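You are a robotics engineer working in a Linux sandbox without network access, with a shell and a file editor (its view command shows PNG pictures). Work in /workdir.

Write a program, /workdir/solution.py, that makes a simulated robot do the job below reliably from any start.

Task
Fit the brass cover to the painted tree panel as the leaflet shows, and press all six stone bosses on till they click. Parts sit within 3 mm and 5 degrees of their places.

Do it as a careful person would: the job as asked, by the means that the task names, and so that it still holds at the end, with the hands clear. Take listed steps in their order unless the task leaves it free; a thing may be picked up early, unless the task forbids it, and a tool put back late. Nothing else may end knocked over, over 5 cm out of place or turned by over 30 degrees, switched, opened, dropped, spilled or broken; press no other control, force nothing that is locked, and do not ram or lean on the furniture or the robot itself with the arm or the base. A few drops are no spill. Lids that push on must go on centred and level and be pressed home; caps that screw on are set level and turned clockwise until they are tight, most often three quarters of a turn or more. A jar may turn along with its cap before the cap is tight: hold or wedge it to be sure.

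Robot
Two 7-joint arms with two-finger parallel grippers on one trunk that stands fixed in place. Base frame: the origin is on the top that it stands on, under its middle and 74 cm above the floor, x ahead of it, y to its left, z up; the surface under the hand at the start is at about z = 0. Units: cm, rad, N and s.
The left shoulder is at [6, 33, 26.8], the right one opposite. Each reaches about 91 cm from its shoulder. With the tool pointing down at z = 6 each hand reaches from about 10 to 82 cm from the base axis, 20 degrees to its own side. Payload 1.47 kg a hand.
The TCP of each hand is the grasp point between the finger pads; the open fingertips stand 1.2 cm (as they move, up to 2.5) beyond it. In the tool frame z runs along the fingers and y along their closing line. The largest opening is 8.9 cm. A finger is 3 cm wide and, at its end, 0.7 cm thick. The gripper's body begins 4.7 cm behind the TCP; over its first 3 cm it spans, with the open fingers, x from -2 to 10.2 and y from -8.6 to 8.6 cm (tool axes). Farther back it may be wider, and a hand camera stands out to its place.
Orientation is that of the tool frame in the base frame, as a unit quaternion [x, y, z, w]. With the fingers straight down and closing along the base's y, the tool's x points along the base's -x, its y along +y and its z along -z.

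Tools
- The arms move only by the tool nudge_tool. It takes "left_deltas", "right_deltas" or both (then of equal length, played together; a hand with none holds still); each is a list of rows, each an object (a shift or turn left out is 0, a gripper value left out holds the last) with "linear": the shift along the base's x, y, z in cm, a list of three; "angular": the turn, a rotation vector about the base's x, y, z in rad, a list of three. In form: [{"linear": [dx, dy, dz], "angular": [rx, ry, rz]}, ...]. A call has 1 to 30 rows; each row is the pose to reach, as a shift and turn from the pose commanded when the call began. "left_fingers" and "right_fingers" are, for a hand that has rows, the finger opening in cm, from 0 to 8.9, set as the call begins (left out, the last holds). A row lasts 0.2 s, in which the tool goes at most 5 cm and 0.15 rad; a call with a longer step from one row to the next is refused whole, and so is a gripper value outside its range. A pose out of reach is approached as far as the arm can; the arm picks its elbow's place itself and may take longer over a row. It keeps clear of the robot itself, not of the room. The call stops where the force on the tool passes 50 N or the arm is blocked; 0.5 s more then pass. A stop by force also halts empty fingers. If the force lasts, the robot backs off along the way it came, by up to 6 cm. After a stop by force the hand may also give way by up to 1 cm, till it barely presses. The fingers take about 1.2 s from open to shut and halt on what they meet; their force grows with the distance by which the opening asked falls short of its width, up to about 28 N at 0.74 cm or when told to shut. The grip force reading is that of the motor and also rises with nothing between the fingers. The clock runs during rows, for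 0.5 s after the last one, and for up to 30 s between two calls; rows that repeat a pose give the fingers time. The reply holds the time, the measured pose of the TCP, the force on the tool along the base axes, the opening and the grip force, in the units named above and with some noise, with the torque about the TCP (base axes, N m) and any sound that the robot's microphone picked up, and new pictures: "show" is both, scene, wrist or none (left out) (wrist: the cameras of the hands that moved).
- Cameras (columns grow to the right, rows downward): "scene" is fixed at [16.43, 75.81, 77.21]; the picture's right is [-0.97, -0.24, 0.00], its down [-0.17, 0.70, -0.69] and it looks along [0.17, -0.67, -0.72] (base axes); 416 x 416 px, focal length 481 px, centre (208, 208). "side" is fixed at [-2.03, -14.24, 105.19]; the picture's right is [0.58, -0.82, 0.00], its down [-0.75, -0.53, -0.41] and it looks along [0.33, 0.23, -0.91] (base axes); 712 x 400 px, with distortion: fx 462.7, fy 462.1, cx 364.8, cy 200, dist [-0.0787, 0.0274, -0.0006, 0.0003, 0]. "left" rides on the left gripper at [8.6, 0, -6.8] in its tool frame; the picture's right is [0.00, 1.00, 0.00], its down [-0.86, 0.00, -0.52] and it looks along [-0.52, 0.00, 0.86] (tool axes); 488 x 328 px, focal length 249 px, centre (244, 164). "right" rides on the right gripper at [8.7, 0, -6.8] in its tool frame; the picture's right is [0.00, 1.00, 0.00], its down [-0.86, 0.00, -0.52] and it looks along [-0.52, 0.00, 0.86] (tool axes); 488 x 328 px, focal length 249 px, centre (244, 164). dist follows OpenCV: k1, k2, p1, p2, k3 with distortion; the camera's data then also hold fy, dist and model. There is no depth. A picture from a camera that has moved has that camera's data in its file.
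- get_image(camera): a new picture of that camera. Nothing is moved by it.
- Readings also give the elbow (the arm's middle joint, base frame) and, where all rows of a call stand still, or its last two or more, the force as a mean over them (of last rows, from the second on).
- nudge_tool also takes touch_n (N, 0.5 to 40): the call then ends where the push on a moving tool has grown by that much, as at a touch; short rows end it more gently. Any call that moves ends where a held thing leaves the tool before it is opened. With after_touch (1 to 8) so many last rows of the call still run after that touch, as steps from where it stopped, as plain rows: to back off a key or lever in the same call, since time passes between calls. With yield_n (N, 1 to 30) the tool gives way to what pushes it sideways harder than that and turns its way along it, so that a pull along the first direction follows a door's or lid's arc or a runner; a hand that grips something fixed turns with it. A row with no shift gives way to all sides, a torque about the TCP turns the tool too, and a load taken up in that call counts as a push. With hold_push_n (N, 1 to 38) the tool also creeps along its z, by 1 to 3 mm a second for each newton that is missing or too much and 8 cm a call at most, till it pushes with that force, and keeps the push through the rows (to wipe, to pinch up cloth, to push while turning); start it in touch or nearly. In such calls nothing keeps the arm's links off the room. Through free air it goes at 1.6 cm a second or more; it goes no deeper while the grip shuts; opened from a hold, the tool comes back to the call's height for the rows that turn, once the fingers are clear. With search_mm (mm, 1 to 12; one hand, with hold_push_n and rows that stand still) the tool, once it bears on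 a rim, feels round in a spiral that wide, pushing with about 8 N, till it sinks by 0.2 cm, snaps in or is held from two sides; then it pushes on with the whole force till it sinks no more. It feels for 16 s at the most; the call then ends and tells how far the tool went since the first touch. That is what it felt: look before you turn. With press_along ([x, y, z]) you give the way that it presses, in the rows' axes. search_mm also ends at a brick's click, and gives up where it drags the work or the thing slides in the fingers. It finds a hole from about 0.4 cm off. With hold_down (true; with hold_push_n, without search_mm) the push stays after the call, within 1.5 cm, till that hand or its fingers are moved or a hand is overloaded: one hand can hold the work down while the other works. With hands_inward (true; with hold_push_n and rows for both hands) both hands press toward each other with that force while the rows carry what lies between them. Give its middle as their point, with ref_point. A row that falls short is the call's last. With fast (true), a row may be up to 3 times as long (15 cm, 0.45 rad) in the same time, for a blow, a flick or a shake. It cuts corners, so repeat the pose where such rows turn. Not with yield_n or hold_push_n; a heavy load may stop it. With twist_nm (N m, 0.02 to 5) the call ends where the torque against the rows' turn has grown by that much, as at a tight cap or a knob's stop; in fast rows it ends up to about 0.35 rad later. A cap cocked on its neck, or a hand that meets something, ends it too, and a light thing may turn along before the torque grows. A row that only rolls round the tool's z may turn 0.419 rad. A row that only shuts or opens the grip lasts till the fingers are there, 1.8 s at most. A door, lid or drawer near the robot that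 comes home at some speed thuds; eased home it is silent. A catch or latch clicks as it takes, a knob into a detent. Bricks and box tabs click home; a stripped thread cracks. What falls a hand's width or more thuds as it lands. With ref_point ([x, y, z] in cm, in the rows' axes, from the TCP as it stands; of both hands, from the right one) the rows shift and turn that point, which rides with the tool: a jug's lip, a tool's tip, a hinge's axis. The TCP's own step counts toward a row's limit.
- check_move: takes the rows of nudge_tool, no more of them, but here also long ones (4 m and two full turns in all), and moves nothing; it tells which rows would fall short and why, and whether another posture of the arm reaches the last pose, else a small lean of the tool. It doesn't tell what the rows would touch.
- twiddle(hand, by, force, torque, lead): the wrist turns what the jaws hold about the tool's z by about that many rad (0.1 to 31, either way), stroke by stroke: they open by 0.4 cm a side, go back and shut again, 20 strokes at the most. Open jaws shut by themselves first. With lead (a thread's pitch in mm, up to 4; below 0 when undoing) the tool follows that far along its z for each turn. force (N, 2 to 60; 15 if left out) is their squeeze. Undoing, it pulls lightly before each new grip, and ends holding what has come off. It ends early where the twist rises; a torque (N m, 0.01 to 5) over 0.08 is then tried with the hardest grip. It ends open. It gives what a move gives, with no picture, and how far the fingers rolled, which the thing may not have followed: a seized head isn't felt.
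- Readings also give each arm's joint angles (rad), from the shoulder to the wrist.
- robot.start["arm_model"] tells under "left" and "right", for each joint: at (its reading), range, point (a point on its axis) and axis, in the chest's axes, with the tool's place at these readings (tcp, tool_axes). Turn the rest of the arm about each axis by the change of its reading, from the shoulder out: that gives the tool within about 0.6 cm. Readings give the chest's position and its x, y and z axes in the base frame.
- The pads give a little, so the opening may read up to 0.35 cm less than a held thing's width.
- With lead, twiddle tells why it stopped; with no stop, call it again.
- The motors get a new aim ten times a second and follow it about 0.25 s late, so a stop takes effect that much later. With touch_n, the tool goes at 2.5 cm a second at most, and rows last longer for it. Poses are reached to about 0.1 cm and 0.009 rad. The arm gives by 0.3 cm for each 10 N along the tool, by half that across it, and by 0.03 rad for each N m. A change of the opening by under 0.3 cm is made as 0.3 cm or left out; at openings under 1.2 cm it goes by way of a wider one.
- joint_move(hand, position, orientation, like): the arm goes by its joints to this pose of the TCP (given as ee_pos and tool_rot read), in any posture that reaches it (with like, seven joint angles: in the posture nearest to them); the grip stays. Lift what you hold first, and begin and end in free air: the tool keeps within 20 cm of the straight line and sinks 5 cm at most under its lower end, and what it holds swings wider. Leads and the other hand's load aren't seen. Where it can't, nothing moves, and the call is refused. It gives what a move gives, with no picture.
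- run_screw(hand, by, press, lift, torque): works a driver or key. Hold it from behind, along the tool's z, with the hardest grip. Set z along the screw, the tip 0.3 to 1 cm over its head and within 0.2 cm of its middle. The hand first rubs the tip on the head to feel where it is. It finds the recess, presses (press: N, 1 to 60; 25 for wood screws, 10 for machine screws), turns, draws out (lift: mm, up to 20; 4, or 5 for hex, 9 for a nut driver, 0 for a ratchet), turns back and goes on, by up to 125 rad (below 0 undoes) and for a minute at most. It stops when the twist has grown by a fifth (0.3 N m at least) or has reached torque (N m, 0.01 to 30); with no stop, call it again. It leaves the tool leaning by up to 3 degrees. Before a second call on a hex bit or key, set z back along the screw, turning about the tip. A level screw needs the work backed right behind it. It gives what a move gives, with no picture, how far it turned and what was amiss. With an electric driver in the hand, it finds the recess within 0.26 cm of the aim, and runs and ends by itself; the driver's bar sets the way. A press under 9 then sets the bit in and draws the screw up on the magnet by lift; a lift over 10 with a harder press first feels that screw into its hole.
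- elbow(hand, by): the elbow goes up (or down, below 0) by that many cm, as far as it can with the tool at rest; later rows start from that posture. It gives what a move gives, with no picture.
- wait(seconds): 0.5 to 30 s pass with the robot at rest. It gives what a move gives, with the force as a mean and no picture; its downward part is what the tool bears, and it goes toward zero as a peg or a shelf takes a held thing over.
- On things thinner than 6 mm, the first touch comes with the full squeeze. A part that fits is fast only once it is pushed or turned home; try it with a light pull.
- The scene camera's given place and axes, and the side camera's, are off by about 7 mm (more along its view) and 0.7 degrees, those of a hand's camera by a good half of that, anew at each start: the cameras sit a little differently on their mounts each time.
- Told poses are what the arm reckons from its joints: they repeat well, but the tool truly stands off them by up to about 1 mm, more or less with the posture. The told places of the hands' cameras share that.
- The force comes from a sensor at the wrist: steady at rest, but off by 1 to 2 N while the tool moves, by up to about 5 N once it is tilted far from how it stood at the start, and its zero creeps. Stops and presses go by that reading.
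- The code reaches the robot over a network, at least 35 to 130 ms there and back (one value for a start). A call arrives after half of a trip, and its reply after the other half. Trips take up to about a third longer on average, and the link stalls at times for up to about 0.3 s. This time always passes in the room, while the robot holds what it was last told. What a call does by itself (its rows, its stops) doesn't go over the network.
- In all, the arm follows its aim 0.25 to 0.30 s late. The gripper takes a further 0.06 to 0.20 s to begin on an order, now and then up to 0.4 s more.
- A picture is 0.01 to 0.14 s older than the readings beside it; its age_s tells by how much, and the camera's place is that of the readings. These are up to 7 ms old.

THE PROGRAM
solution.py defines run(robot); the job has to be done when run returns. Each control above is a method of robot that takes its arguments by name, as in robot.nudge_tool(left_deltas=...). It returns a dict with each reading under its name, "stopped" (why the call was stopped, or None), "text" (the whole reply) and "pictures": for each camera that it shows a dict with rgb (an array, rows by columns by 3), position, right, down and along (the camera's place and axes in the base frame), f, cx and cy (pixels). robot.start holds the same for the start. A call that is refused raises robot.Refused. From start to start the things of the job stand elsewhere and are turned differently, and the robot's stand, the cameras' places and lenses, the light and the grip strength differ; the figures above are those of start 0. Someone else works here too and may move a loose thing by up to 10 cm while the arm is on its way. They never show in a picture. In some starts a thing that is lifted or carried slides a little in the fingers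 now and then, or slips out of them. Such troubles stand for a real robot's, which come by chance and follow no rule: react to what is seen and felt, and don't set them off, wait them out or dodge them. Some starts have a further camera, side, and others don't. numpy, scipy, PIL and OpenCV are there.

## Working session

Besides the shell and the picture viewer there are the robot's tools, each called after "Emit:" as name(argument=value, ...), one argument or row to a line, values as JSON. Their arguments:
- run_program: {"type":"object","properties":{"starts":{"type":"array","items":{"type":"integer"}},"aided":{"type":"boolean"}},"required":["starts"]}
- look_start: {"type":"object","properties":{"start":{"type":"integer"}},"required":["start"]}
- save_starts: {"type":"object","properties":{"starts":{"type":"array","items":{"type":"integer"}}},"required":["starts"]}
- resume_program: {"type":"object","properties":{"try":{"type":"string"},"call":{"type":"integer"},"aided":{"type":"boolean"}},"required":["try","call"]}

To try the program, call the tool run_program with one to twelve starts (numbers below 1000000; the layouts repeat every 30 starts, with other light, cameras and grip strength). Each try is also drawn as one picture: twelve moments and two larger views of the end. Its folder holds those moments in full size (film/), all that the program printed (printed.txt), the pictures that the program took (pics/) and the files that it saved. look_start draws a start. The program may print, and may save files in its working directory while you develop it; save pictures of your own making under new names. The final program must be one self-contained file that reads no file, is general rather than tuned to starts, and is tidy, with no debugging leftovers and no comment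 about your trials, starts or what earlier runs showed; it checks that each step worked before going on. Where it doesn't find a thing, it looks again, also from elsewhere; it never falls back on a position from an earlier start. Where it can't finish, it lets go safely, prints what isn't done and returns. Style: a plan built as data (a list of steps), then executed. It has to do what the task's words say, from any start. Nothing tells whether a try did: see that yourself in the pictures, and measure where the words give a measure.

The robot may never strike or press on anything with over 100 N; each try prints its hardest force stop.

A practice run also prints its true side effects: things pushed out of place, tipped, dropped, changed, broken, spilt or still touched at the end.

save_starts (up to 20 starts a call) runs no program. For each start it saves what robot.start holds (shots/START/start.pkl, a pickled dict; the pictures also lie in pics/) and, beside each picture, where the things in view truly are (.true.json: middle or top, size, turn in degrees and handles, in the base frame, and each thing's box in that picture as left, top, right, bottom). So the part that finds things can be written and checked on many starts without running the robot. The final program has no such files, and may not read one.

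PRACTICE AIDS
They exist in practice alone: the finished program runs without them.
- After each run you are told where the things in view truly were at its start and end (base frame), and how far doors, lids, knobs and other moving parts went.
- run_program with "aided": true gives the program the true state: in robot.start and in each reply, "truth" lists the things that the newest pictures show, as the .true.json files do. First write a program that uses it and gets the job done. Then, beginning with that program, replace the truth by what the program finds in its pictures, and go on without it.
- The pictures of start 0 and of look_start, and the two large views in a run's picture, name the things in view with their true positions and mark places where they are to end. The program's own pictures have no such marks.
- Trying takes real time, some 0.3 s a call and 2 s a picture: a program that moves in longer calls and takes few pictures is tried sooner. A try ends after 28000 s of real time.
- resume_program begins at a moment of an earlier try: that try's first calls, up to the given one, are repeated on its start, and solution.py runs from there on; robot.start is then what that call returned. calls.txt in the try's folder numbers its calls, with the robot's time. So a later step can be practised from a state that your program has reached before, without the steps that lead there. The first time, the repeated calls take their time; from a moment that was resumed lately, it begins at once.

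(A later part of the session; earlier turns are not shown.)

```bash
cd /workdir && cat src/20_room.py src/30_hand.py
```

```text
# ---------------------------------------------------------------- the room

CELL = 0.25
GRID_ORIGIN, GRID_SHAPE = np.array([-10.0, -85.0]), (640, 370)
GRID = np.dstack([np.dstack(np.indices(GRID_SHAPE)[::-1]) * CELL + GRID_ORIGIN, np.zeros(GRID_SHAPE)])
SHOULDERS = {"left": (6.0, 33.0), "right": (6.0, -33.0)}
TABLE = ((-32.0, 31.0), (-55.0, 55.0))
WALL_AHEAD, WALL_RIGHT = 37.0, -62.0


def cells_of(points):
    return (np.asarray(points)[..., :2] - GRID_ORIGIN) / CELL


def footprint(solids):
    canvas = np.zeros(GRID_SHAPE, np.uint8)
    for solid in solids:
        fill(canvas, cells_of(solid))
    return canvas > 0


def grown(image, radius):
    return cv2.dilate(image.astype(np.float32), disc(int(round(radius / CELL))))


def look_up(image, points):
    """What a map, or each of a stack of maps, holds under some points."""
    cells = np.clip(np.round(cells_of(points)).astype(np.int32), 0, np.array(GRID_SHAPE[::-1], np.int32) - 1)
    return image[..., cells[..., 1], cells[..., 0]]


def on_grid(view, image, level):
    """What a map of a view shows over each cell, at a level; 0 where the view is too oblique."""
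    to_pixels = view.homography(np.r_[GRID_ORIGIN, level], CELL * X, CELL * Y)
    values = cv2.warpPerspective(image.astype(np.float32), to_pixels, GRID_SHAPE[::-1],
                                 flags=cv2.INTER_LINEAR | cv2.WARP_INVERSE_MAP)
    steep = footprint([ring(1.3 * (view.camera[2, 3] - level), level, *view.camera[:2, 3])])
    return values * steep


def tent(leaflet):
    """The leaflet as a solid; its pose is at the middle of its front foot."""
    across = (-LEAFLET_HALF_WIDTH, LEAFLET_HALF_WIDTH)
    return apply(leaflet, np.vstack([box((0, LEAFLET_DEPTH), across, (0,)),
                                     box((LEAFLET_DEPTH / 2,), across, (LEAFLET_HEIGHT,))]))


def spot_leaflet(views, near, span, pitch):
    """The pose of the leaflet, within span of a pose, at whose edges the white paper best ends, or None."""
    def edges(inset):
        half = LEAFLET_HALF_WIDTH - inset
        ups = np.linspace(0.01, 0.35, 8)[:, None] * (LEAFLET_DEPTH / 2, 0, LEAFLET_HEIGHT)
        return np.vstack([np.linspace(-half * Y, half * Y, 29) + inset * X, ups - half * Y, ups + half * Y])

    options = np.array([near @ shift(*spot) for spot in lattice(*span, (0, 0), pitch)])
    scores = np.zeros(len(options))
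    for view in views:
        paper = np.where(view.behind_fingers(), 0, view.paper)
        inner, outer = (view.project(apply(options, edges(inset))) for inset in (pitch + 0.2, -pitch - 0.2))
        step = view.sample(paper, inner) - view.sample(paper, outer)
        scores += (step * (view.inside(inner) & view.inside(outer))).sum(1)
    return options[scores >= 0.93 * scores.max()].mean(0) if scores.max() > 15 else None


class Room:
    """What stands where, as heights over a grid of the table."""

    def __init__(self, panel, leaflet):
        self.board, self.panel, self.leaflet = panel, panel, leaflet
        self.places = []
        self.loose = np.zeros(GRID_SHAPE, np.float32)
        self.outlines = np.zeros(GRID_SHAPE, np.float32)
        x, y = PANEL_HALF
        self.slab = apply(panel, box((-x, x), (-y, y), (BOARD_TOP, PANEL_TOP)))
        self.cleats = [apply(panel, box((a * (x - 2.8), a * (x + 1.0)), (b * (y - 2.8), b * (y + 1.0)), (1.2, 1.9)))
                       for a in (1, -1) for b in (1, -1)]
        self.bases = [drum(r, zs, *at) for at in SHOULDERS.values() for r, zs in ((6.5, (0, 1.5)), (5.5, (0, 33)))]
        self.post = drum(6.5, (0, 60))
        local = apply(inverse(panel), GRID)
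        self.on_board = (np.abs(local[..., :2]) < BOARD_HALF).all(-1)
        self.on_panel = footprint([self.slab])
        self.on_table = np.all([(local[..., k] > low) & (local[..., k] < high)
                                for k, (low, high) in enumerate(TABLE)], 0)
        self.ground = np.where(self.on_panel, PANEL_TOP, BOARD_TOP * self.on_board)
        front = apply(inverse(leaflet), GRID)
        slope = LEAFLET_HEIGHT * (1 - np.abs(2 * front[..., 0] / LEAFLET_DEPTH - 1))
        self.tall = np.where(np.abs(front[..., 1]) < LEAFLET_HALF_WIDTH + 0.3, np.maximum(slope, 0), 0)
        self.tall[(local[..., 0] > WALL_AHEAD) | (local[..., 1] < WALL_RIGHT) | footprint([self.post])] = 200
        self.for_links = grown(np.maximum(self.tall, self.ground), 6)
        self.tall[footprint([ring(8, 0, *at) for at in SHOULDERS.values()])] = 33
        self.tall[footprint([ring(8, 0)]) | (GRID[..., 0] < 0)] = 200
        self.update()

    @property
    def pins(self):
        return [apply(self.panel, drum(0.25, (PANEL_TOP, PIN_TOP), *pin)) for pin in CORNER_PINS + ARCH_PINS]

    @property
    def fitted(self):
        """The parts that are in their places."""
        return [Part(kind, self.panel @ place) for kind, place in self.places]

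    @property
    def painted(self):
        return [apply(self.panel, area) for area in PAINTED_AREAS]

    def update(self):
        """Rebuild the height maps, from a tight one to one with much room to spare."""
        heights = np.maximum(self.ground, grown(self.tall, 0.25))
        for solid in self.cleats + self.pins + solids_of(self.fitted):
            heights = np.maximum(heights, footprint([solid]) * solid[:, 2].max())
        self.support = np.where(heights < 7, heights, self.ground)
        heights = np.maximum(heights, self.loose)
        self.heights = np.array([grown(heights, margin) for margin in (0, 0.25, 0.5, 0.75, 1.5)])

    def spare(self, points):
        """For each set of points, over how many of the height maps it stays: 0 is a collision."""
        return (look_up(self.heights, points) < points[..., 2] - 0.1).all(-1).sum(0)

    def clutter(self, view):
        """The pixels of a view in which no loose part can be made out."""
        bosses = solids_of(part for part in self.fitted if part.kind.colour)
        tall = view.cover(bosses + self.bases + [self.post, tent(self.leaflet)], 2)
        brassy = view.cover(self.pins + self.cleats + solids_of(self.fitted), 2) & (view.near_stone < 0.7)
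        sides = view.cover([self.slab], 2) & ~view.cover([self.slab[1::2]])
        return view.behind_fingers() | tall | brassy | sides

    def is_at_panel(self, part, margin=0.0):
        return look_up(grown(self.on_panel, margin), apply(part.pose, part.kind.points)).any()

    def evidence(self, views, part):
        """Views of a loose part, without what may hide it or be taken for it."""
        ignored, position = [self.clutter(view) for view in views], part.pose[:3, 3]
        if not self.is_at_panel(part):
            ignored = [mask | view.cover([self.slab]) for view, mask in zip(views, ignored)]
        for view, mask in zip(views, ignored):
            eye = apply(inverse(self.board), view.camera[None, :3, 3])[0]
            for axis, sense in itertools.product((0, 1), (1, -1)):
                edge = BOARD_HALF[axis]
                spans = [(-half, half) for half in BOARD_HALF]
                if sense * eye[axis] < edge and not look_up(self.on_board, position):
                    spans[axis] = (sense * (edge - 1.0), sense * edge)
                    mask |= view.cover([apply(self.board, box(*spans, (BOARD_TOP,)))]) & (view.part < 0.5)
        return Evidence(views, ignored)

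    def settled(self, kind, matrix, nudge=(0, 0)):
        """The pose, near the given one, in which a part rests on what is under it."""
        for _ in range(3):
            points = apply(matrix, kind.points)
            weight = apply(matrix, [kind.balance_point])[0] + (*nudge, 0)
            levers = np.column_stack([np.ones(len(points)), points[:, :2] - weight[:2]])
            gaps = points[:, 2] - look_up(self.support, points)
            rise, *slope = linprog([1, 0, 0], -levers, gaps, bounds=[(None, None), (-0.4, 0.4), (-0.4, 0.4)]).x
            matrix = shift(*weight + rise * Z) @ twist(np.array([0, 0, 0, slope[1], -slope[0], 0])) \
                @ shift(*-weight) @ matrix
        return matrix

    def resting(self, evidence, kind, attitude):
        """The part that fits the views best while it rests in about that attitude."""
        attitude = placed(attitude, [*attitude[:2, 3], 0])
        low = apply(attitude, kind.vertices)[:, 2].min()
        flat = shift(z=look_up(self.support, apply(attitude, [kind.balance_point])[0]) - low) @ attitude
        flat = evidence.slid(kind, flat, (0.5, 0.2, 0.08))
        points = apply(flat.pose, kind.points)
        if kind.form == "boss" or np.ptp(look_up(self.support, points)) < 0.1:
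            return flat
        sunk = (points[:, 2] < look_up(self.support, points) - 0.1).mean() > 0.08
        options = [] if sunk else [flat]
        for nudge in ((0.5, 0.5), (-0.5, 0.5), (0.5, -0.5), (-0.5, -0.5)):
            rest = self.settled(kind, flat.pose, nudge)
            if all(np.abs(rest - option.pose)[2].max() > 0.05 for option in options):
                rest = self.settled(kind, evidence.slid(kind, rest).pose, nudge)
                options.append(evidence.slid(kind, rest, (0.08,)))
        return max(options, key=gain_of)

    def recognise(self, kinds, rough, views):
        """The kind and the full pose of the loose part near a level pose, whichever way up it lies."""
        evidence = self.evidence(views, Part(kinds[0], rough))
        if kinds[0].form == "boss":
            free = max((evidence.tipped_boss(kind, rough) for kind in kinds), key=gain_of)
            rest = max((self.resting(evidence, kind, placed(rough, free.pose[:3, 3])) for kind in kinds), key=gain_of)
        else:
            rolls = (0, 180, 90, -90) if kinds[0].form == "strip" else (0,)
            rest = max((self.resting(evidence, kind, rough @ turn(X, roll)) for kind in kinds for roll in rolls),
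                       key=gain_of)
            free = evidence.fit(rest.kind, rest.pose, (1, 1, 1, 0.5, 0.5, 0.5), (0.4, 0.15, 0.08))
        trust = 0.985 if rest.kind.form != "boss" and self.is_at_panel(rest, 1.5) else 0.93
        best = rest if rest.gain > trust * free.gain else free
        if best.kind is ARCH and not evidence.pearls_show(best.pose):
            best.pose = best.pose @ turn(X, 180)
        return best

    def carve(self, views, without=None):
        """Enter the loose things on which the views agree, where at least two of them see."""
        levels = np.arange(0.5, 5.6, 0.6)
        sums, counts = np.zeros((2, len(levels)) + GRID_SHAPE, np.float32)
        for view in views:
            seen = view.part if without is None else view.part * ~view.cover(without.solids(), 3)
            clear = ~self.clutter(view)
            beside_panel = clear & ~view.cover([self.slab])
            for k, level in enumerate(levels):
                valid = on_grid(view, clear if level > PANEL_TOP else beside_panel, level) > 0.99
                sums[k] += on_grid(view, seen, level) * valid
                counts[k] += valid
        levels = levels[:, None, None]
        counted = (counts >= 2) & self.on_table & (levels > self.ground) & (levels < self.ground + 2)
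        shares = sums * counted / np.maximum(counts, 1)
        heights = ((shares > 0.66) * (levels + 0.7)).max(0)
        heights *= cv2.morphologyEx((heights > 0).astype(np.uint8), cv2.MORPH_OPEN, np.ones((2, 2)))
        self.loose = np.where(counted.any(0), heights, self.loose)
        self.outlines = np.where(counted.any(0), ramp(shares.max(0), 0.4, 0.9), self.outlines)
        if without is not None:
            self.forget(without.solids())
        self.update()

    def forget(self, solids):
        kept = grown(footprint(solids), 0.4) == 0
        self.loose, self.outlines = self.loose * kept, self.outlines * kept

    def find_loose(self, wanted):
        """Level poses of the things on the map that have the plan view of a wanted kind, big ones first."""
        left, found = self.outlines.astype(np.float32), []
        for kinds, most, limit in (({LONG_STRIP, SHORT_STRIP}, 5, 0.55), ({ARCH}, 1, 0.65), ({GREEN_BOSS}, 8, 0.5)):
            for _ in range(most if kinds & wanted else 0):
                part = min((best_match(kind, left) for kind in kinds & wanted), key=lambda match: match.misfit)
                if part.misfit > limit:
                    break
                part.pose[2, 3] = look_up(self.support, part.pose[:3, 3]) + PLATE / 2
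                found.append(part)
                left = left * (grown(footprint(part.solids()), 1.0) == 0)
        return found


def best_match(kind, outlines):
    """The level part of a kind whose plan view best matches a map."""
    best = Part(kind, np.eye(4), 1.0)
    if not outlines.any():
        return best
    half = int((kind.half_length + 2.5) / CELL)
    rows, columns = np.nonzero(outlines)
    area = np.pad(outlines[rows.min():rows.max() + 1, columns.min():columns.max() + 1], half)
    core = np.diag([1, 0.45, 1, 1]) if kind.form == "strip" else np.eye(4)
    for yaw in range(0, {"strip": 180, "arch": 360, "boss": 1}[kind.form], 3 if kind.form == "strip" else 6):
        inner, whole = np.zeros((2, 2 * half + 1, 2 * half + 1), np.uint8)
        for solid in kind.solids:
            fill(inner, apply(turn(Z, yaw) @ core, solid)[:, :2] / CELL + half, 1)
            fill(whole, apply(turn(Z, yaw), solid)[:, :2] / CELL + half, 1)
        rim = grown(whole, 1.75) - grown(whole, 0.75)
        template = (inner / inner.sum() - 1.5 * rim / rim.sum()).astype(np.float32)
        _, score, _, at = cv2.minMaxLoc(cv2.matchTemplate(area, template, cv2.TM_CCORR))
        if 1 - score < best.misfit:
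            position = (np.array(at) + (columns.min(), rows.min())) * CELL + GRID_ORIGIN
            best = Part(kind, shift(*position) @ turn(Z, yaw), 1 - score)
    return best


# ---------------------------------------------------------------- the arms

def spin(axis, angles):
    """Rotation matrices about one axis for an array of angles."""
    cross = np.cross(np.eye(3), unit(axis))
    return np.eye(3) + np.sin(angles)[:, None, None] * cross + (1 - np.cos(angles))[:, None, None] * (cross @ cross)


class Arm:
    """An arm's kinematics, worked out for stacks of postures or poses."""
    JOINT_STIFFNESS = 100 * np.array([1250, 1250, 850, 850, 850, 650, 650])
    TOOL_GIVE = np.array([0.015, 0.015, 0.03])

    def __init__(self, start, side):
        model = start["arm_model"][side]
        chest, axes = np.array(start["chest position"]), np.array(start["chest axes"])
        self.at, self.limits = np.array(model["at"]), np.array(model["range"])
        self.points, self.axes = np.array(model["point"]) @ axes + chest, np.array(model["axis"]) @ axes
        tool_axes = Rotation.from_matrix((np.array(model["tool_axes"]) @ axes).T).as_matrix()
        self.tool = pose(tool_axes, np.array(model["tcp"]) @ axes + chest)

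    def forward(self, postures):
        """The tool's poses, and the joints' places and axes."""
        motion = np.tile(np.eye(4), (len(postures), 1, 1))
        points, axes = [], []
        for joint, (point, axis) in enumerate(zip(self.points, self.axes)):
            points.append(motion[:, :3, :3] @ point + motion[:, :3, 3])
            axes.append(motion[:, :3, :3] @ axis)
            motion[:, :3, :3] = motion[:, :3, :3] @ spin(axis, postures[:, joint] - self.at[joint])
            motion[:, :3, 3] = points[-1] - motion[:, :3, :3] @ point
        return motion @ self.tool, np.stack(points, 1), np.stack(axes, 1)

    def solve(self, tools, seeds=None):
        """Postures with the elbow up for the tool's poses, and whether each is reached."""
        if seeds is None:
            wrist = tools[:, :3, 3] - 22 * tools[:, :3, 2] - self.points[0]
            bearing, level = np.arctan2(wrist[:, 1], wrist[:, 0]), tools @ DOWN
            yaw = np.arctan2(level[:, 1, 0] - level[:, 0, 1], level[:, 0, 0] + level[:, 1, 1])
            sense = np.sign(self.axes[0, 2])
            seeds = np.tile([0, 0, 0, 2.1, 0, 1.1, 0], (len(tools), 1))
            seeds[:, 0], seeds[:, 6] = sense * bearing, -sense * wrap(yaw - bearing - np.pi)
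        postures = seeds.copy()
        for step in range(30):
            reached, points, axes = self.forward(postures)
            turns = Rotation.from_matrix(tools[:, :3, :3] @ reached[:, :3, :3].transpose(0, 2, 1)).as_rotvec()
            miss = np.hstack([tools[:, :3, 3] - reached[:, :3, 3], 25 * turns])
            slopes = np.concatenate([np.cross(axes, reached[:, None, :3, 3] - points), 25 * axes], 2)
            relax = -postures * [0, 0, 0.3, 0, 0.15, 0, 0] * (step < 22)
            rest = miss - np.einsum("nj,njk->nk", relax, slopes)
            damped = slopes.transpose(0, 2, 1) @ slopes + 2 * np.eye(6)
            change = relax + (slopes @ np.linalg.solve(damped, rest[..., None]))[..., 0]
            change /= np.maximum(1, np.abs(change).max(1, keepdims=True) / 0.4)
            postures = np.clip(postures + change, self.limits[:, 0] + 0.12, self.limits[:, 1] - 0.12)
        return postures, (np.linalg.norm(miss, axis=1) < 0.1) & (postures[:, 3] > 0.45)

    def give(self, posture, force):
        """The shift and the turn by which the upright tool and the joints yield to a force on the tool."""
        (tool,), (points,), (axes,) = self.forward(posture[None])
        slopes = np.hstack([np.cross(axes, tool[:3, 3] - points), axes])
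        return (slopes[:, :3] @ force / self.JOINT_STIFFNESS) @ slopes + np.r_[self.TOOL_GIVE * force, 0, 0, 0]

    def links(self, postures):
        """Points along the arm: five on its foot and shoulder, then on by the elbow to the fingers and the camera."""
        tools, points, axes = self.forward(postures)
        shoulder = points[:, 0]
        trunk = [shoulder * (1, 1, share) for share in (0.2, 0.45, 0.7)]
        trunk += [shoulder + aside * axes[:, 1] for aside in (6.5, -6.5)]
        chain = [shoulder, points[:, 3], points[:, 5], points[:, 6] - 9 * tools[:, :3, 2]]
        between = [a + (b - a) * share for a, b in zip(chain, chain[1:]) for share in (0, 0.33, 0.66)]
        hand = apply(tools, [(0, 0, -24), (0, 0, -17), (0, 0, -10), (6, 0, -8), (0, 0, -4)])
        return np.concatenate([np.stack(trunk + between, 1), hand], 1)


class Setback(Exception):
    """Something went wrong that a fresh attempt may put right."""


class Refusal(Setback):
    """The robot would not carry out a call."""


class Link:
    """The robot, its latest readings and the sounds heard since they were last cleared."""

    def __init__(self, robot):
        self.robot, self.reading, self.sounds = robot, robot.start, []

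    def call(self, control, **arguments):
        try:
            reply = getattr(self.robot, control)(**arguments)
        except self.robot.Refused as refusal:
            raise Refusal(f"{control} was refused: {refusal}") from refusal
        if "time" in reply:
            self.reading = reply
        if reply.get("heard"):
            self.sounds.append(str(reply["heard"]))
        return reply


class Hand:
    """One arm with its gripper and camera. Its poses are in the frame that both hands share."""
    LEAST_GAP = 13.3

    def __init__(self, link, side):
        self.link, self.side = link, side
        self.arm = Arm(link.robot.start, side)
        self.other = self.room = self.held = None
        self.mount, self.offset, self.tint = np.eye(4), np.eye(4), np.zeros(2)
        self.width = 0.0
        self.mishaps = []
        outward, radius = (40, 37) if side == "left" else (-22, 35)
        self.parking = shift(*SHOULDERS[side], 42) @ turn(Z, outward) @ shift(radius) @ turn(Z, 180) @ DOWN
        self.parked_posture = self.arm.solve(self.parking[None])[0][0]

    def read(self, name):
        return np.array(self.link.reading[f"{self.side}_{name}"], float)

    @property
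    def tool(self):
        return self.offset @ pose(Rotation.from_quat(self.read("tool_rot")).as_matrix(), self.read("ee_pos"))

    @property
    def posture(self):
        return self.read("joint angles")

    @property
    def force(self):
        return self.read("wrist_force")

    @property
    def opening(self):
        return float(self.read("gripper_width"))

    @property
    def has_lost_hold(self):
        return self.held is not None and self.opening < self.width - 0.6

    def view(self):
        picture = self.link.call("get_image", camera=self.side)["pictures"][self.side]
        painted = self.room.painted if self.room else []
        return View(picture, self.tool, self.opening, self.offset, self.mount, self.tint, painted)

    def view_from(self, tool):
        self.travel(tool)
        return self.view()

    def is_nearer_to(self, point):
        return (point[..., 1] > self.room.panel[1, 3]) == (self.side == "left")

    def gaps(self, postures, other_posture):
        """The arm's distance from the other arm in each posture, or 0 where its links meet the room."""
        links, others = self.arm.links(postures), self.other.arm.links(other_posture[None])[0]
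        gaps = np.linalg.norm(links[:, 6:, None] - others, axis=-1).min((1, 2))
        if self.room:
            outer = links[:, 8:-3]
            gaps *= (outer[..., 2] - 5.5 > look_up(self.room.for_links, outer)).all(1)
        return gaps

    def rate(self, tools, opening):
        """A cost for standing at each pose, infinite where the arm or the gripper has no room."""
        costs = np.array([np.inf, 5, 2.5, 1, 0.3, 0])[self.room.spare(apply(tools, gripper_points(opening)))]
        free = np.isfinite(costs)
        if free.any():
            postures, reached = self.arm.solve(tools[free])
            gaps = self.gaps(postures, self.other.parked_posture)
            margins = np.minimum(postures - self.arm.limits[:, 0], self.arm.limits[:, 1] - postures)
            strain = (3 * np.maximum(0.6 - margins, 0).sum(1) + 2 * np.maximum(-postures[:, 1] - 0.8, 0)
                      + 2 * np.maximum(0.9 - postures[:, 3], 0) + 3 * np.maximum(0.4 - postures[:, 5], 0)
                      + 0.15 * np.abs(postures[:, 6]) + np.maximum(self.LEAST_GAP + 5 - gaps, 0))
            costs[free] += np.where(reached & (gaps > self.LEAST_GAP), strain, np.inf)
        for mishap in self.mishaps:
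            apart = np.linalg.norm(tools[:, :2, 3] - mishap[:2, 3], axis=1)
            costs += 8 / (1 + apart + 3 * np.linalg.norm(tools[:, :3, :3] - mishap[:3, :3], axis=(1, 2)))
        return costs

    def detours(self, tools):
        """A cost for how far each pose is from the arm's present posture."""
        return 0.3 * np.abs(self.arm.solve(tools)[0] - self.posture).max(1)

    def way_is_clear(self, start, end, least_gap):
        """Whether the joints can go evenly from one posture to another; near a tight end the way may be as tight."""
        postures = np.linspace(start, end, int(np.abs(end - start).max() / 0.06) + 3)
        if self.gaps(postures, self.other.posture).min() < least_gap - 0.3:
            return False
        if self.room is None:
            return True
        points = gripper_points(round(self.opening, 1))
        if self.held:
            points = np.vstack([points, apply(self.held.pose, self.held.kind.points)])
        points = apply(self.arm.forward(postures)[0], points)
        spare, lowest = self.room.spare(points - 0.3 * Z), points[..., 2].min(1)
        needed = np.full(len(postures), 4)
        for k in (0, -1):
            near = np.linalg.norm(points - points[k], axis=-1).max(1) < 5
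            needed[near] = np.minimum(needed[near], spare[k])
        return (spare >= needed).all() and spare[-1] > 0 and lowest.min() > min(7.5, lowest[0], lowest[-1]) - 0.5

    def routes_to(self, goal):
        """The postures of clear ways to a pose, direct or over higher stations: wide and short ones first."""
        @functools.cache
        def is_clear(a, b, gap):
            return reached[b] and self.way_is_clear(postures[a], postures[b], gap)

        def length(route):
            climb = stations[route, 2, 3].max() if self.held else 0
            return np.abs(np.diff(postures[route], axis=0)).max(1).sum() + 0.4 * len(route) + 0.15 * climb

        offsets = box((-10, -3, 4, 11), (-7, 0, 7), (4, 12, 26))
        ends = [self.tool, goal]
        stations = np.array(ends + [self.parking] + [shift(*offset) @ end for end in ends for offset in offsets])
        postures, reached = self.arm.solve(stations)
        postures[0] = self.posture
        at_start, at_goal = self.gaps(postures[:2], self.other.posture)
        tight = min(self.LEAST_GAP, at_start)
        for gap in (max(tight, min(self.LEAST_GAP + 4, at_start, at_goal)), tight):
            if is_clear(0, 1, gap):
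                yield postures[:2]
            firsts = [k for k in range(2, len(stations)) if is_clear(0, k, gap)]
            lasts = [k for k in range(2, len(stations)) if reached[k] and is_clear(k, 1, gap)]
            routes = [[0, a, 1] if a == b else [0, a, b, 1] for a in firsts for b in lasts]
            for route in sorted(routes, key=length)[:150]:
                if len(route) == 3 or is_clear(*route[1:3], gap):
                    yield postures[route]

    def stages(self, start, end):
        """Postures that cut a way into stages which are short and straight enough for joint_move."""
        for count in range(1, 8):
            postures = np.linspace(start, end, 2 * count + 1)
            places = self.arm.forward(postures)[0][:, :3, 3]
            bulges = places[1::2] - (places[:-1:2] + places[2::2]) / 2
            if np.abs(end - start).max() < 2.2 * count and np.abs(bulges).max() < 10 and bulges[:, 2].min() > -3.5:
                break
        return postures[2::2]

    @contextlib.contextmanager
    def trying(self, goal):
        """Remember a pose at which something goes wrong, so that others are preferred next time."""
        try:
            yield
        except Setback:
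            if not self.has_lost_hold:
                self.mishaps.append(goal)
            raise

    def follow(self, route, goal):
        postures = np.vstack([self.stages(start, end) for start, end in zip(route, route[1:])])
        for told, posture in zip([*self.arm.forward(postures)[0][:-1], inverse(self.offset) @ goal], postures):
            self.link.call("joint_move", hand=self.side, position=told[:3, 3].tolist(), like=posture.tolist(),
                           orientation=Rotation.from_matrix(told[:3, :3]).as_quat().tolist())
            self.feel_hold()
            if not self.arrived(self.offset @ told):
                raise Setback(f"the {self.side} hand was stopped on its way: {self.link.reading['stopped']}")

    def travel(self, goal):
        """Go by the joints to a pose in free air, by another way if the robot refuses one."""
        with self.trying(goal):
            for passed_over in (0, 1, 4, 12):
                for route in itertools.islice(self.routes_to(goal), passed_over, passed_over + 1):
                    with contextlib.suppress(Refusal):
                        return self.follow(route, goal)
            raise Setback(f"the {self.side} hand finds no clear way")

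    def park(self):
        if distance(self.tool, self.parking) > 2:
            self.travel(self.parking)

    def feel_hold(self):
        if self.has_lost_hold:
            raise Setback(f"the {self.held.kind.name} slipped out of the fingers")

    def slide(self, goal, pace=3.0, rests=0, opening=None, **options):
        """Go straight to a pose by so many cm a row. Tells whether the hand got there unhindered."""
        start, end = inverse(self.offset) @ self.tool, inverse(self.offset) @ goal
        move, rotation = end[:3, 3] - start[:3, 3], rotation_between(start, end)
        count = int(np.clip(np.ceil(max(np.linalg.norm(move) / pace, np.linalg.norm(rotation) / 0.1)), 1, 30 - rests))
        shares = np.minimum(np.arange(1, count + rests + 1) / count, 1)
        options[f"{self.side}_deltas"] = [{"linear": (share * move).tolist(), "angular": (share * rotation).tolist()}
                                          for share in shares]
        if opening is not None:
            options[f"{self.side}_fingers"] = float(opening)
        self.link.call("nudge_tool", **options)
        self.feel_hold()
        return self.arrived(goal)

    def arrived(self, goal):
        there = distance(self.tool, goal) < 0.5 and np.linalg.norm(rotation_between(self.tool, goal)) < 0.04
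        return there and not self.link.reading["stopped"]

    def set_fingers(self, opening):
        self.slide(self.tool, opening=opening)

    def rise(self, height, pace=1.2):
        return self.slide(shift(z=height) @ self.tool, pace)

    def let_go(self):
        self.held = None
        self.set_fingers(self.width + LET_GO)
        self.slide(self.tool @ shift(z=-2.5), pace=0.6)

    def bear(self, force):
        """Move the hand's aim so that the force on the tool comes to the given one."""
        motion = self.arm.give(self.posture, self.force - force)
        self.slide(placed(twist(motion) @ self.tool, self.tool[:3, 3] + motion[:3]), pace=0.2, rests=2)
```

```bash
cd /workdir && cat dev/debug.py | head -150; cat dev/ed.py
```

```text
# ======== DEV ONLY ========
import pickle as _pk, time as _tm, traceback as _tb
np.set_printoptions(suppress=True, linewidth=200, precision=2)
_LOG = {'views': [], 'fits': []}
_T0 = _tm.time()
_S = {'truth': None, 'depth': 0, 'n': 0, 'side': 'left'}
def _say(*a):
    print(*a, flush=True)
def _desc(T):
    return '%s yaw %.1f tilt %.1f' % (np.round(T[:3, 3], 2), heading_of(T), tilt_of(T))
def _hook(cls, name):
    def deco(f):
        old = cls[name] if isinstance(cls, dict) else getattr(cls, name)
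        new = lambda *a, **k: f(old, *a, **k)
        cls.__setitem__(name, new) if isinstance(cls, dict) else setattr(cls, name, new)
    return deco
def _true(kind, T):
    tr = _S['truth']
    things = tr['things'] if isinstance(tr, dict) else tr or []
    things = [t for t in things if isinstance(t, dict) and any(w in t['name'] for w in ('strip', 'boss', 'arch'))]
    if not things: return None, ''
    v = apply(T, kind.vertices); mid = apply(T, [(kind.vertices.min(0) + kind.vertices.max(0)) / 2])[0]
    t = min(things, key=lambda t: np.linalg.norm(np.array(t['centre']) - mid))
    return np.array(t['centre']) - mid, '%s yaw %s tilt %s' % (t['name'][:7], t['yaw'], t['tilt'])
@_hook(Hand, 'view')
def _(old, self):
    r = self.link.call("get_image", camera=self.side); picture = r["pictures"][self.side]; _S['truth'] = truth = r.get('truth')
    v = View(picture, self.tool, self.opening, self.offset, self.mount, self.tint, self.room.painted if self.room else [])
    v.index = len(_LOG['views'])
    _LOG['views'].append(dict(side=self.side, jpg=cv2.imencode('.png', picture['rgb'])[1], pic={k: x for k, x in picture.items() if k != 'rgb'}, tool=self.tool, opening=self.opening, offset=self.offset, mount=self.mount, tint=self.tint, truth=truth, time=self.link.reading['time'], panel=self.room and self.room.panel, places=self.room and [(k.name, p) for k, p in self.room.places], held=self.held and (self.held.kind.name, self.held.pose)))
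    return v
@_hook(Link, 'call')
def _(old, self, control, **k):
    _S['n'] += 1
    try:
        r = old(self, control, **k)
    except Refusal:
        _say('   REFUSED', control, {a: np.round(b, 2).tolist() for a, b in k.items() if a in ('position', 'like')}); raise
    if control != 'get_image' and 'time' in r:
        side = _S['side'] = k.get('hand') or ('left' if 'left_deltas' in k else 'right' if 'right_deltas' in k else _S['side'])
        opts = {a: (round(b, 2) if isinstance(b, float) else b) for a, b in k.items() if a not in ('left_deltas', 'right_deltas', 'position', 'orientation', 'like', 'hand')}
        extra = [l for l in r['text'].split('\n') if not l.startswith(('left', 'right', 'time', 'chest', 'head pan', 'truth'))]
        _say('   .%d t%.0f %s %s %s -> %s F%s w%.2f %s' % (_S['n'], r['time'], control[:5], side[0], opts or '', r[side + '_ee_pos'], r[side + '_wrist_force'], r[side + '_gripper_width'], ' | '.join(e[:70] for e in extra)))
    return r
@_hook(globals(), 'calibrate')
def _(old, views, panel, *a):
    m, p, e = old(views, panel, *a)
    _say('CAL mount', np.round(m[:3, 3], 3), np.round(np.degrees(Rotation.from_matrix(m[:3, :3]).as_rotvec()), 2), 'panel', _desc(p), 'misfit %.3f' % e)
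    return m, p, e
@_hook(Room, '__init__')
def _(old, self, panel, leaflet):
    old(self, panel, leaflet); _LOG['panel'] = panel; _LOG['leaflet'] = leaflet
    _say('ROOM panel', _desc(panel), 'leaflet', leaflet[:2, 3] - panel[:2, 3])
@_hook(Evidence, 'fit')
def _(old, self, kind, guess, *a, **k):
    p = old(self, kind, guess, *a, **k)
    if not _S['depth']:
        _LOG['fits'].append(dict(how='fit', kind=kind.name, guess=guess, views=[v.index for v in self.views], pose=p.pose, misfit=p.misfit, ignored=[np.packbits(m) for m in self.ignored]))
        _say(' FIT#%d' % (len(_LOG['fits']) - 1), kind.name, [v.index for v in self.views], _desc(p.pose), 'moved', np.round((inverse(guess) @ p.pose)[:3, 3], 2), np.round(np.degrees(rotation_between(np.eye(4), inverse(guess) @ p.pose)), 1), 'misfit %.3f gain %.2f' % (p.misfit, p.gain / kind.area / len(self.views)))
    return p
@_hook(Observer, 'recognise')
def _(old, self, rough, views):
    _S['depth'] += 1; t = _tm.time()
    p = old(self, rough, views)
    _S['depth'] -= 1
    _LOG['fits'].append(dict(how='rec', kind=p.kind.name, guess=levelled(rough.pose), views=[v.index for v in views], pose=p.pose, misfit=p.misfit))
    _say((' REC#%d' if len(views) < 4 else ' SUR#%d') % (len(_LOG['fits']) - 1), p.kind.name, 'v%d' % views[0].index, _desc(p.pose), 'misfit %.3f gain %.2f' % (p.misfit, p.gain / p.kind.area / len(views)), *(('TRUE', *_true(p.kind, p.pose)) if len(views) < 4 else ()))
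    return p
@_hook(Observer, 'measure_hold')
def _(old, self, hand, view, *a):
    before = hand.held.pose
    r = old(self, hand, view, *a)
    d, s = _true(hand.held.kind, hand.tool @ hand.held.pose)
    _say(' HOLD', hand.held.kind.name, 'v%d' % view.index, a, 'changed', np.round(hand.held.pose[:3, 3] - before[:3, 3], 2), 'tilt %.1f' % tilt_of(hand.tool @ hand.held.pose), 'ERR(tool)', None if d is None else np.round(d @ hand.tool[:3, :3], 2), s)
    return r
@_hook(Observer, 'follow_panel')
def _(old, self, hand, view):
    if hand.held:
        d, s = _true(hand.held.kind, hand.tool @ hand.held.pose)
        _say(' HOVER', hand.held.kind.name, 'v%d' % view.index, 'ERR(tool)', None if d is None else np.round(d @ hand.tool[:3, :3], 2), s)
    return old(self, hand, view)
@_hook(Worker, 'pick')
def _(old, self, g):
    _say('PICK', g.hand.side, g.part.kind.name, 'tool', _desc(g.tool), 'held', _desc(g.held.pose), 'open %.1f cost %.1f' % (g.opening, g.cost))
    return old(self, g)
@_hook(Worker, 'lower')
def _(old, self, hand, tool, place):
    r = old(self, hand, tool, place)
    _say(' DEPTH', r, np.round(hand.tool[:3, 3] - tool[:3, 3], 2))
    return r
@_hook(Setback, '__init__')
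def _(old, self, *a):
    old(self, *a); _say('SETBACK', *a)
@_hook(Painting, 'follow')
def _(old, self, view, panel, hidden):
    r = old(self, view, panel, hidden)
    _say(' PANEL v%d' % view.index, None if r is None else _desc(r))
    return r
@_hook(Worker, 'carry_out')
def _(old, self, step):
    _say('STEP', step.name, 't%.0f' % self.link.reading['time'])
    return old(self, step)
@_hook(Evidence, 'judge')
def _(old, self, kind, matrix, patches=None):
    p = old(self, kind, matrix, patches)
    if patches is None:
        _LOG['fits'].append(dict(how='judge', kind=kind.name, guess=matrix, views=[v.index for v in self.views], pose=p.pose, misfit=p.misfit, ignored=[np.packbits(m) for m in self.ignored]))
        _say(' JUDGE#%d' % (len(_LOG['fits']) - 1), kind.name, [v.index for v in self.views], 'misfit %.3f gain %.2f' % (p.misfit, p.gain / kind.area / len(self.views)))
    return p
@_hook(globals(), 'free_place')
def _(old, hand, held, width, near):
    T, c = old(hand, held, width, near)
    _say(' FREE', None if T is None else (_desc(T), _desc(T @ held.pose)), '%.1f' % c)
    return T, c
def _wrap(body):
    def wrapped(robot):
        try:
            body(robot)
        except Exception:
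            _say(_tb.format_exc())
        _pk.dump(_LOG, open('log.pkl', 'wb'))
        _say('real %.0f s, cpu %.0f s' % (_tm.time() - _T0, _tm.process_time()))
        _say(' ' * 2500)
    return wrapped
if 'run' in globals():
    run = _wrap(run)
def sub(path, old, new, count=1):
    s=open(path).read()
    assert s.count(old)>=1, (path, old[:60])
    open(path,'w').write(s.replace(old,new,count))
def between(path, a, b, new):
    s=open(path).read()
    i=s.index(a); j=len(s) if b is None else s.index(b,i)
    open(path,'w').write(s[:i]+new+s[j:])
G,V,R,H,P,W,N=['/workdir/src/'+n+'.py' for n in '00_geometry 10_vision 20_room 30_hand 40_grasp 50_work 60_plan'.split()]
```

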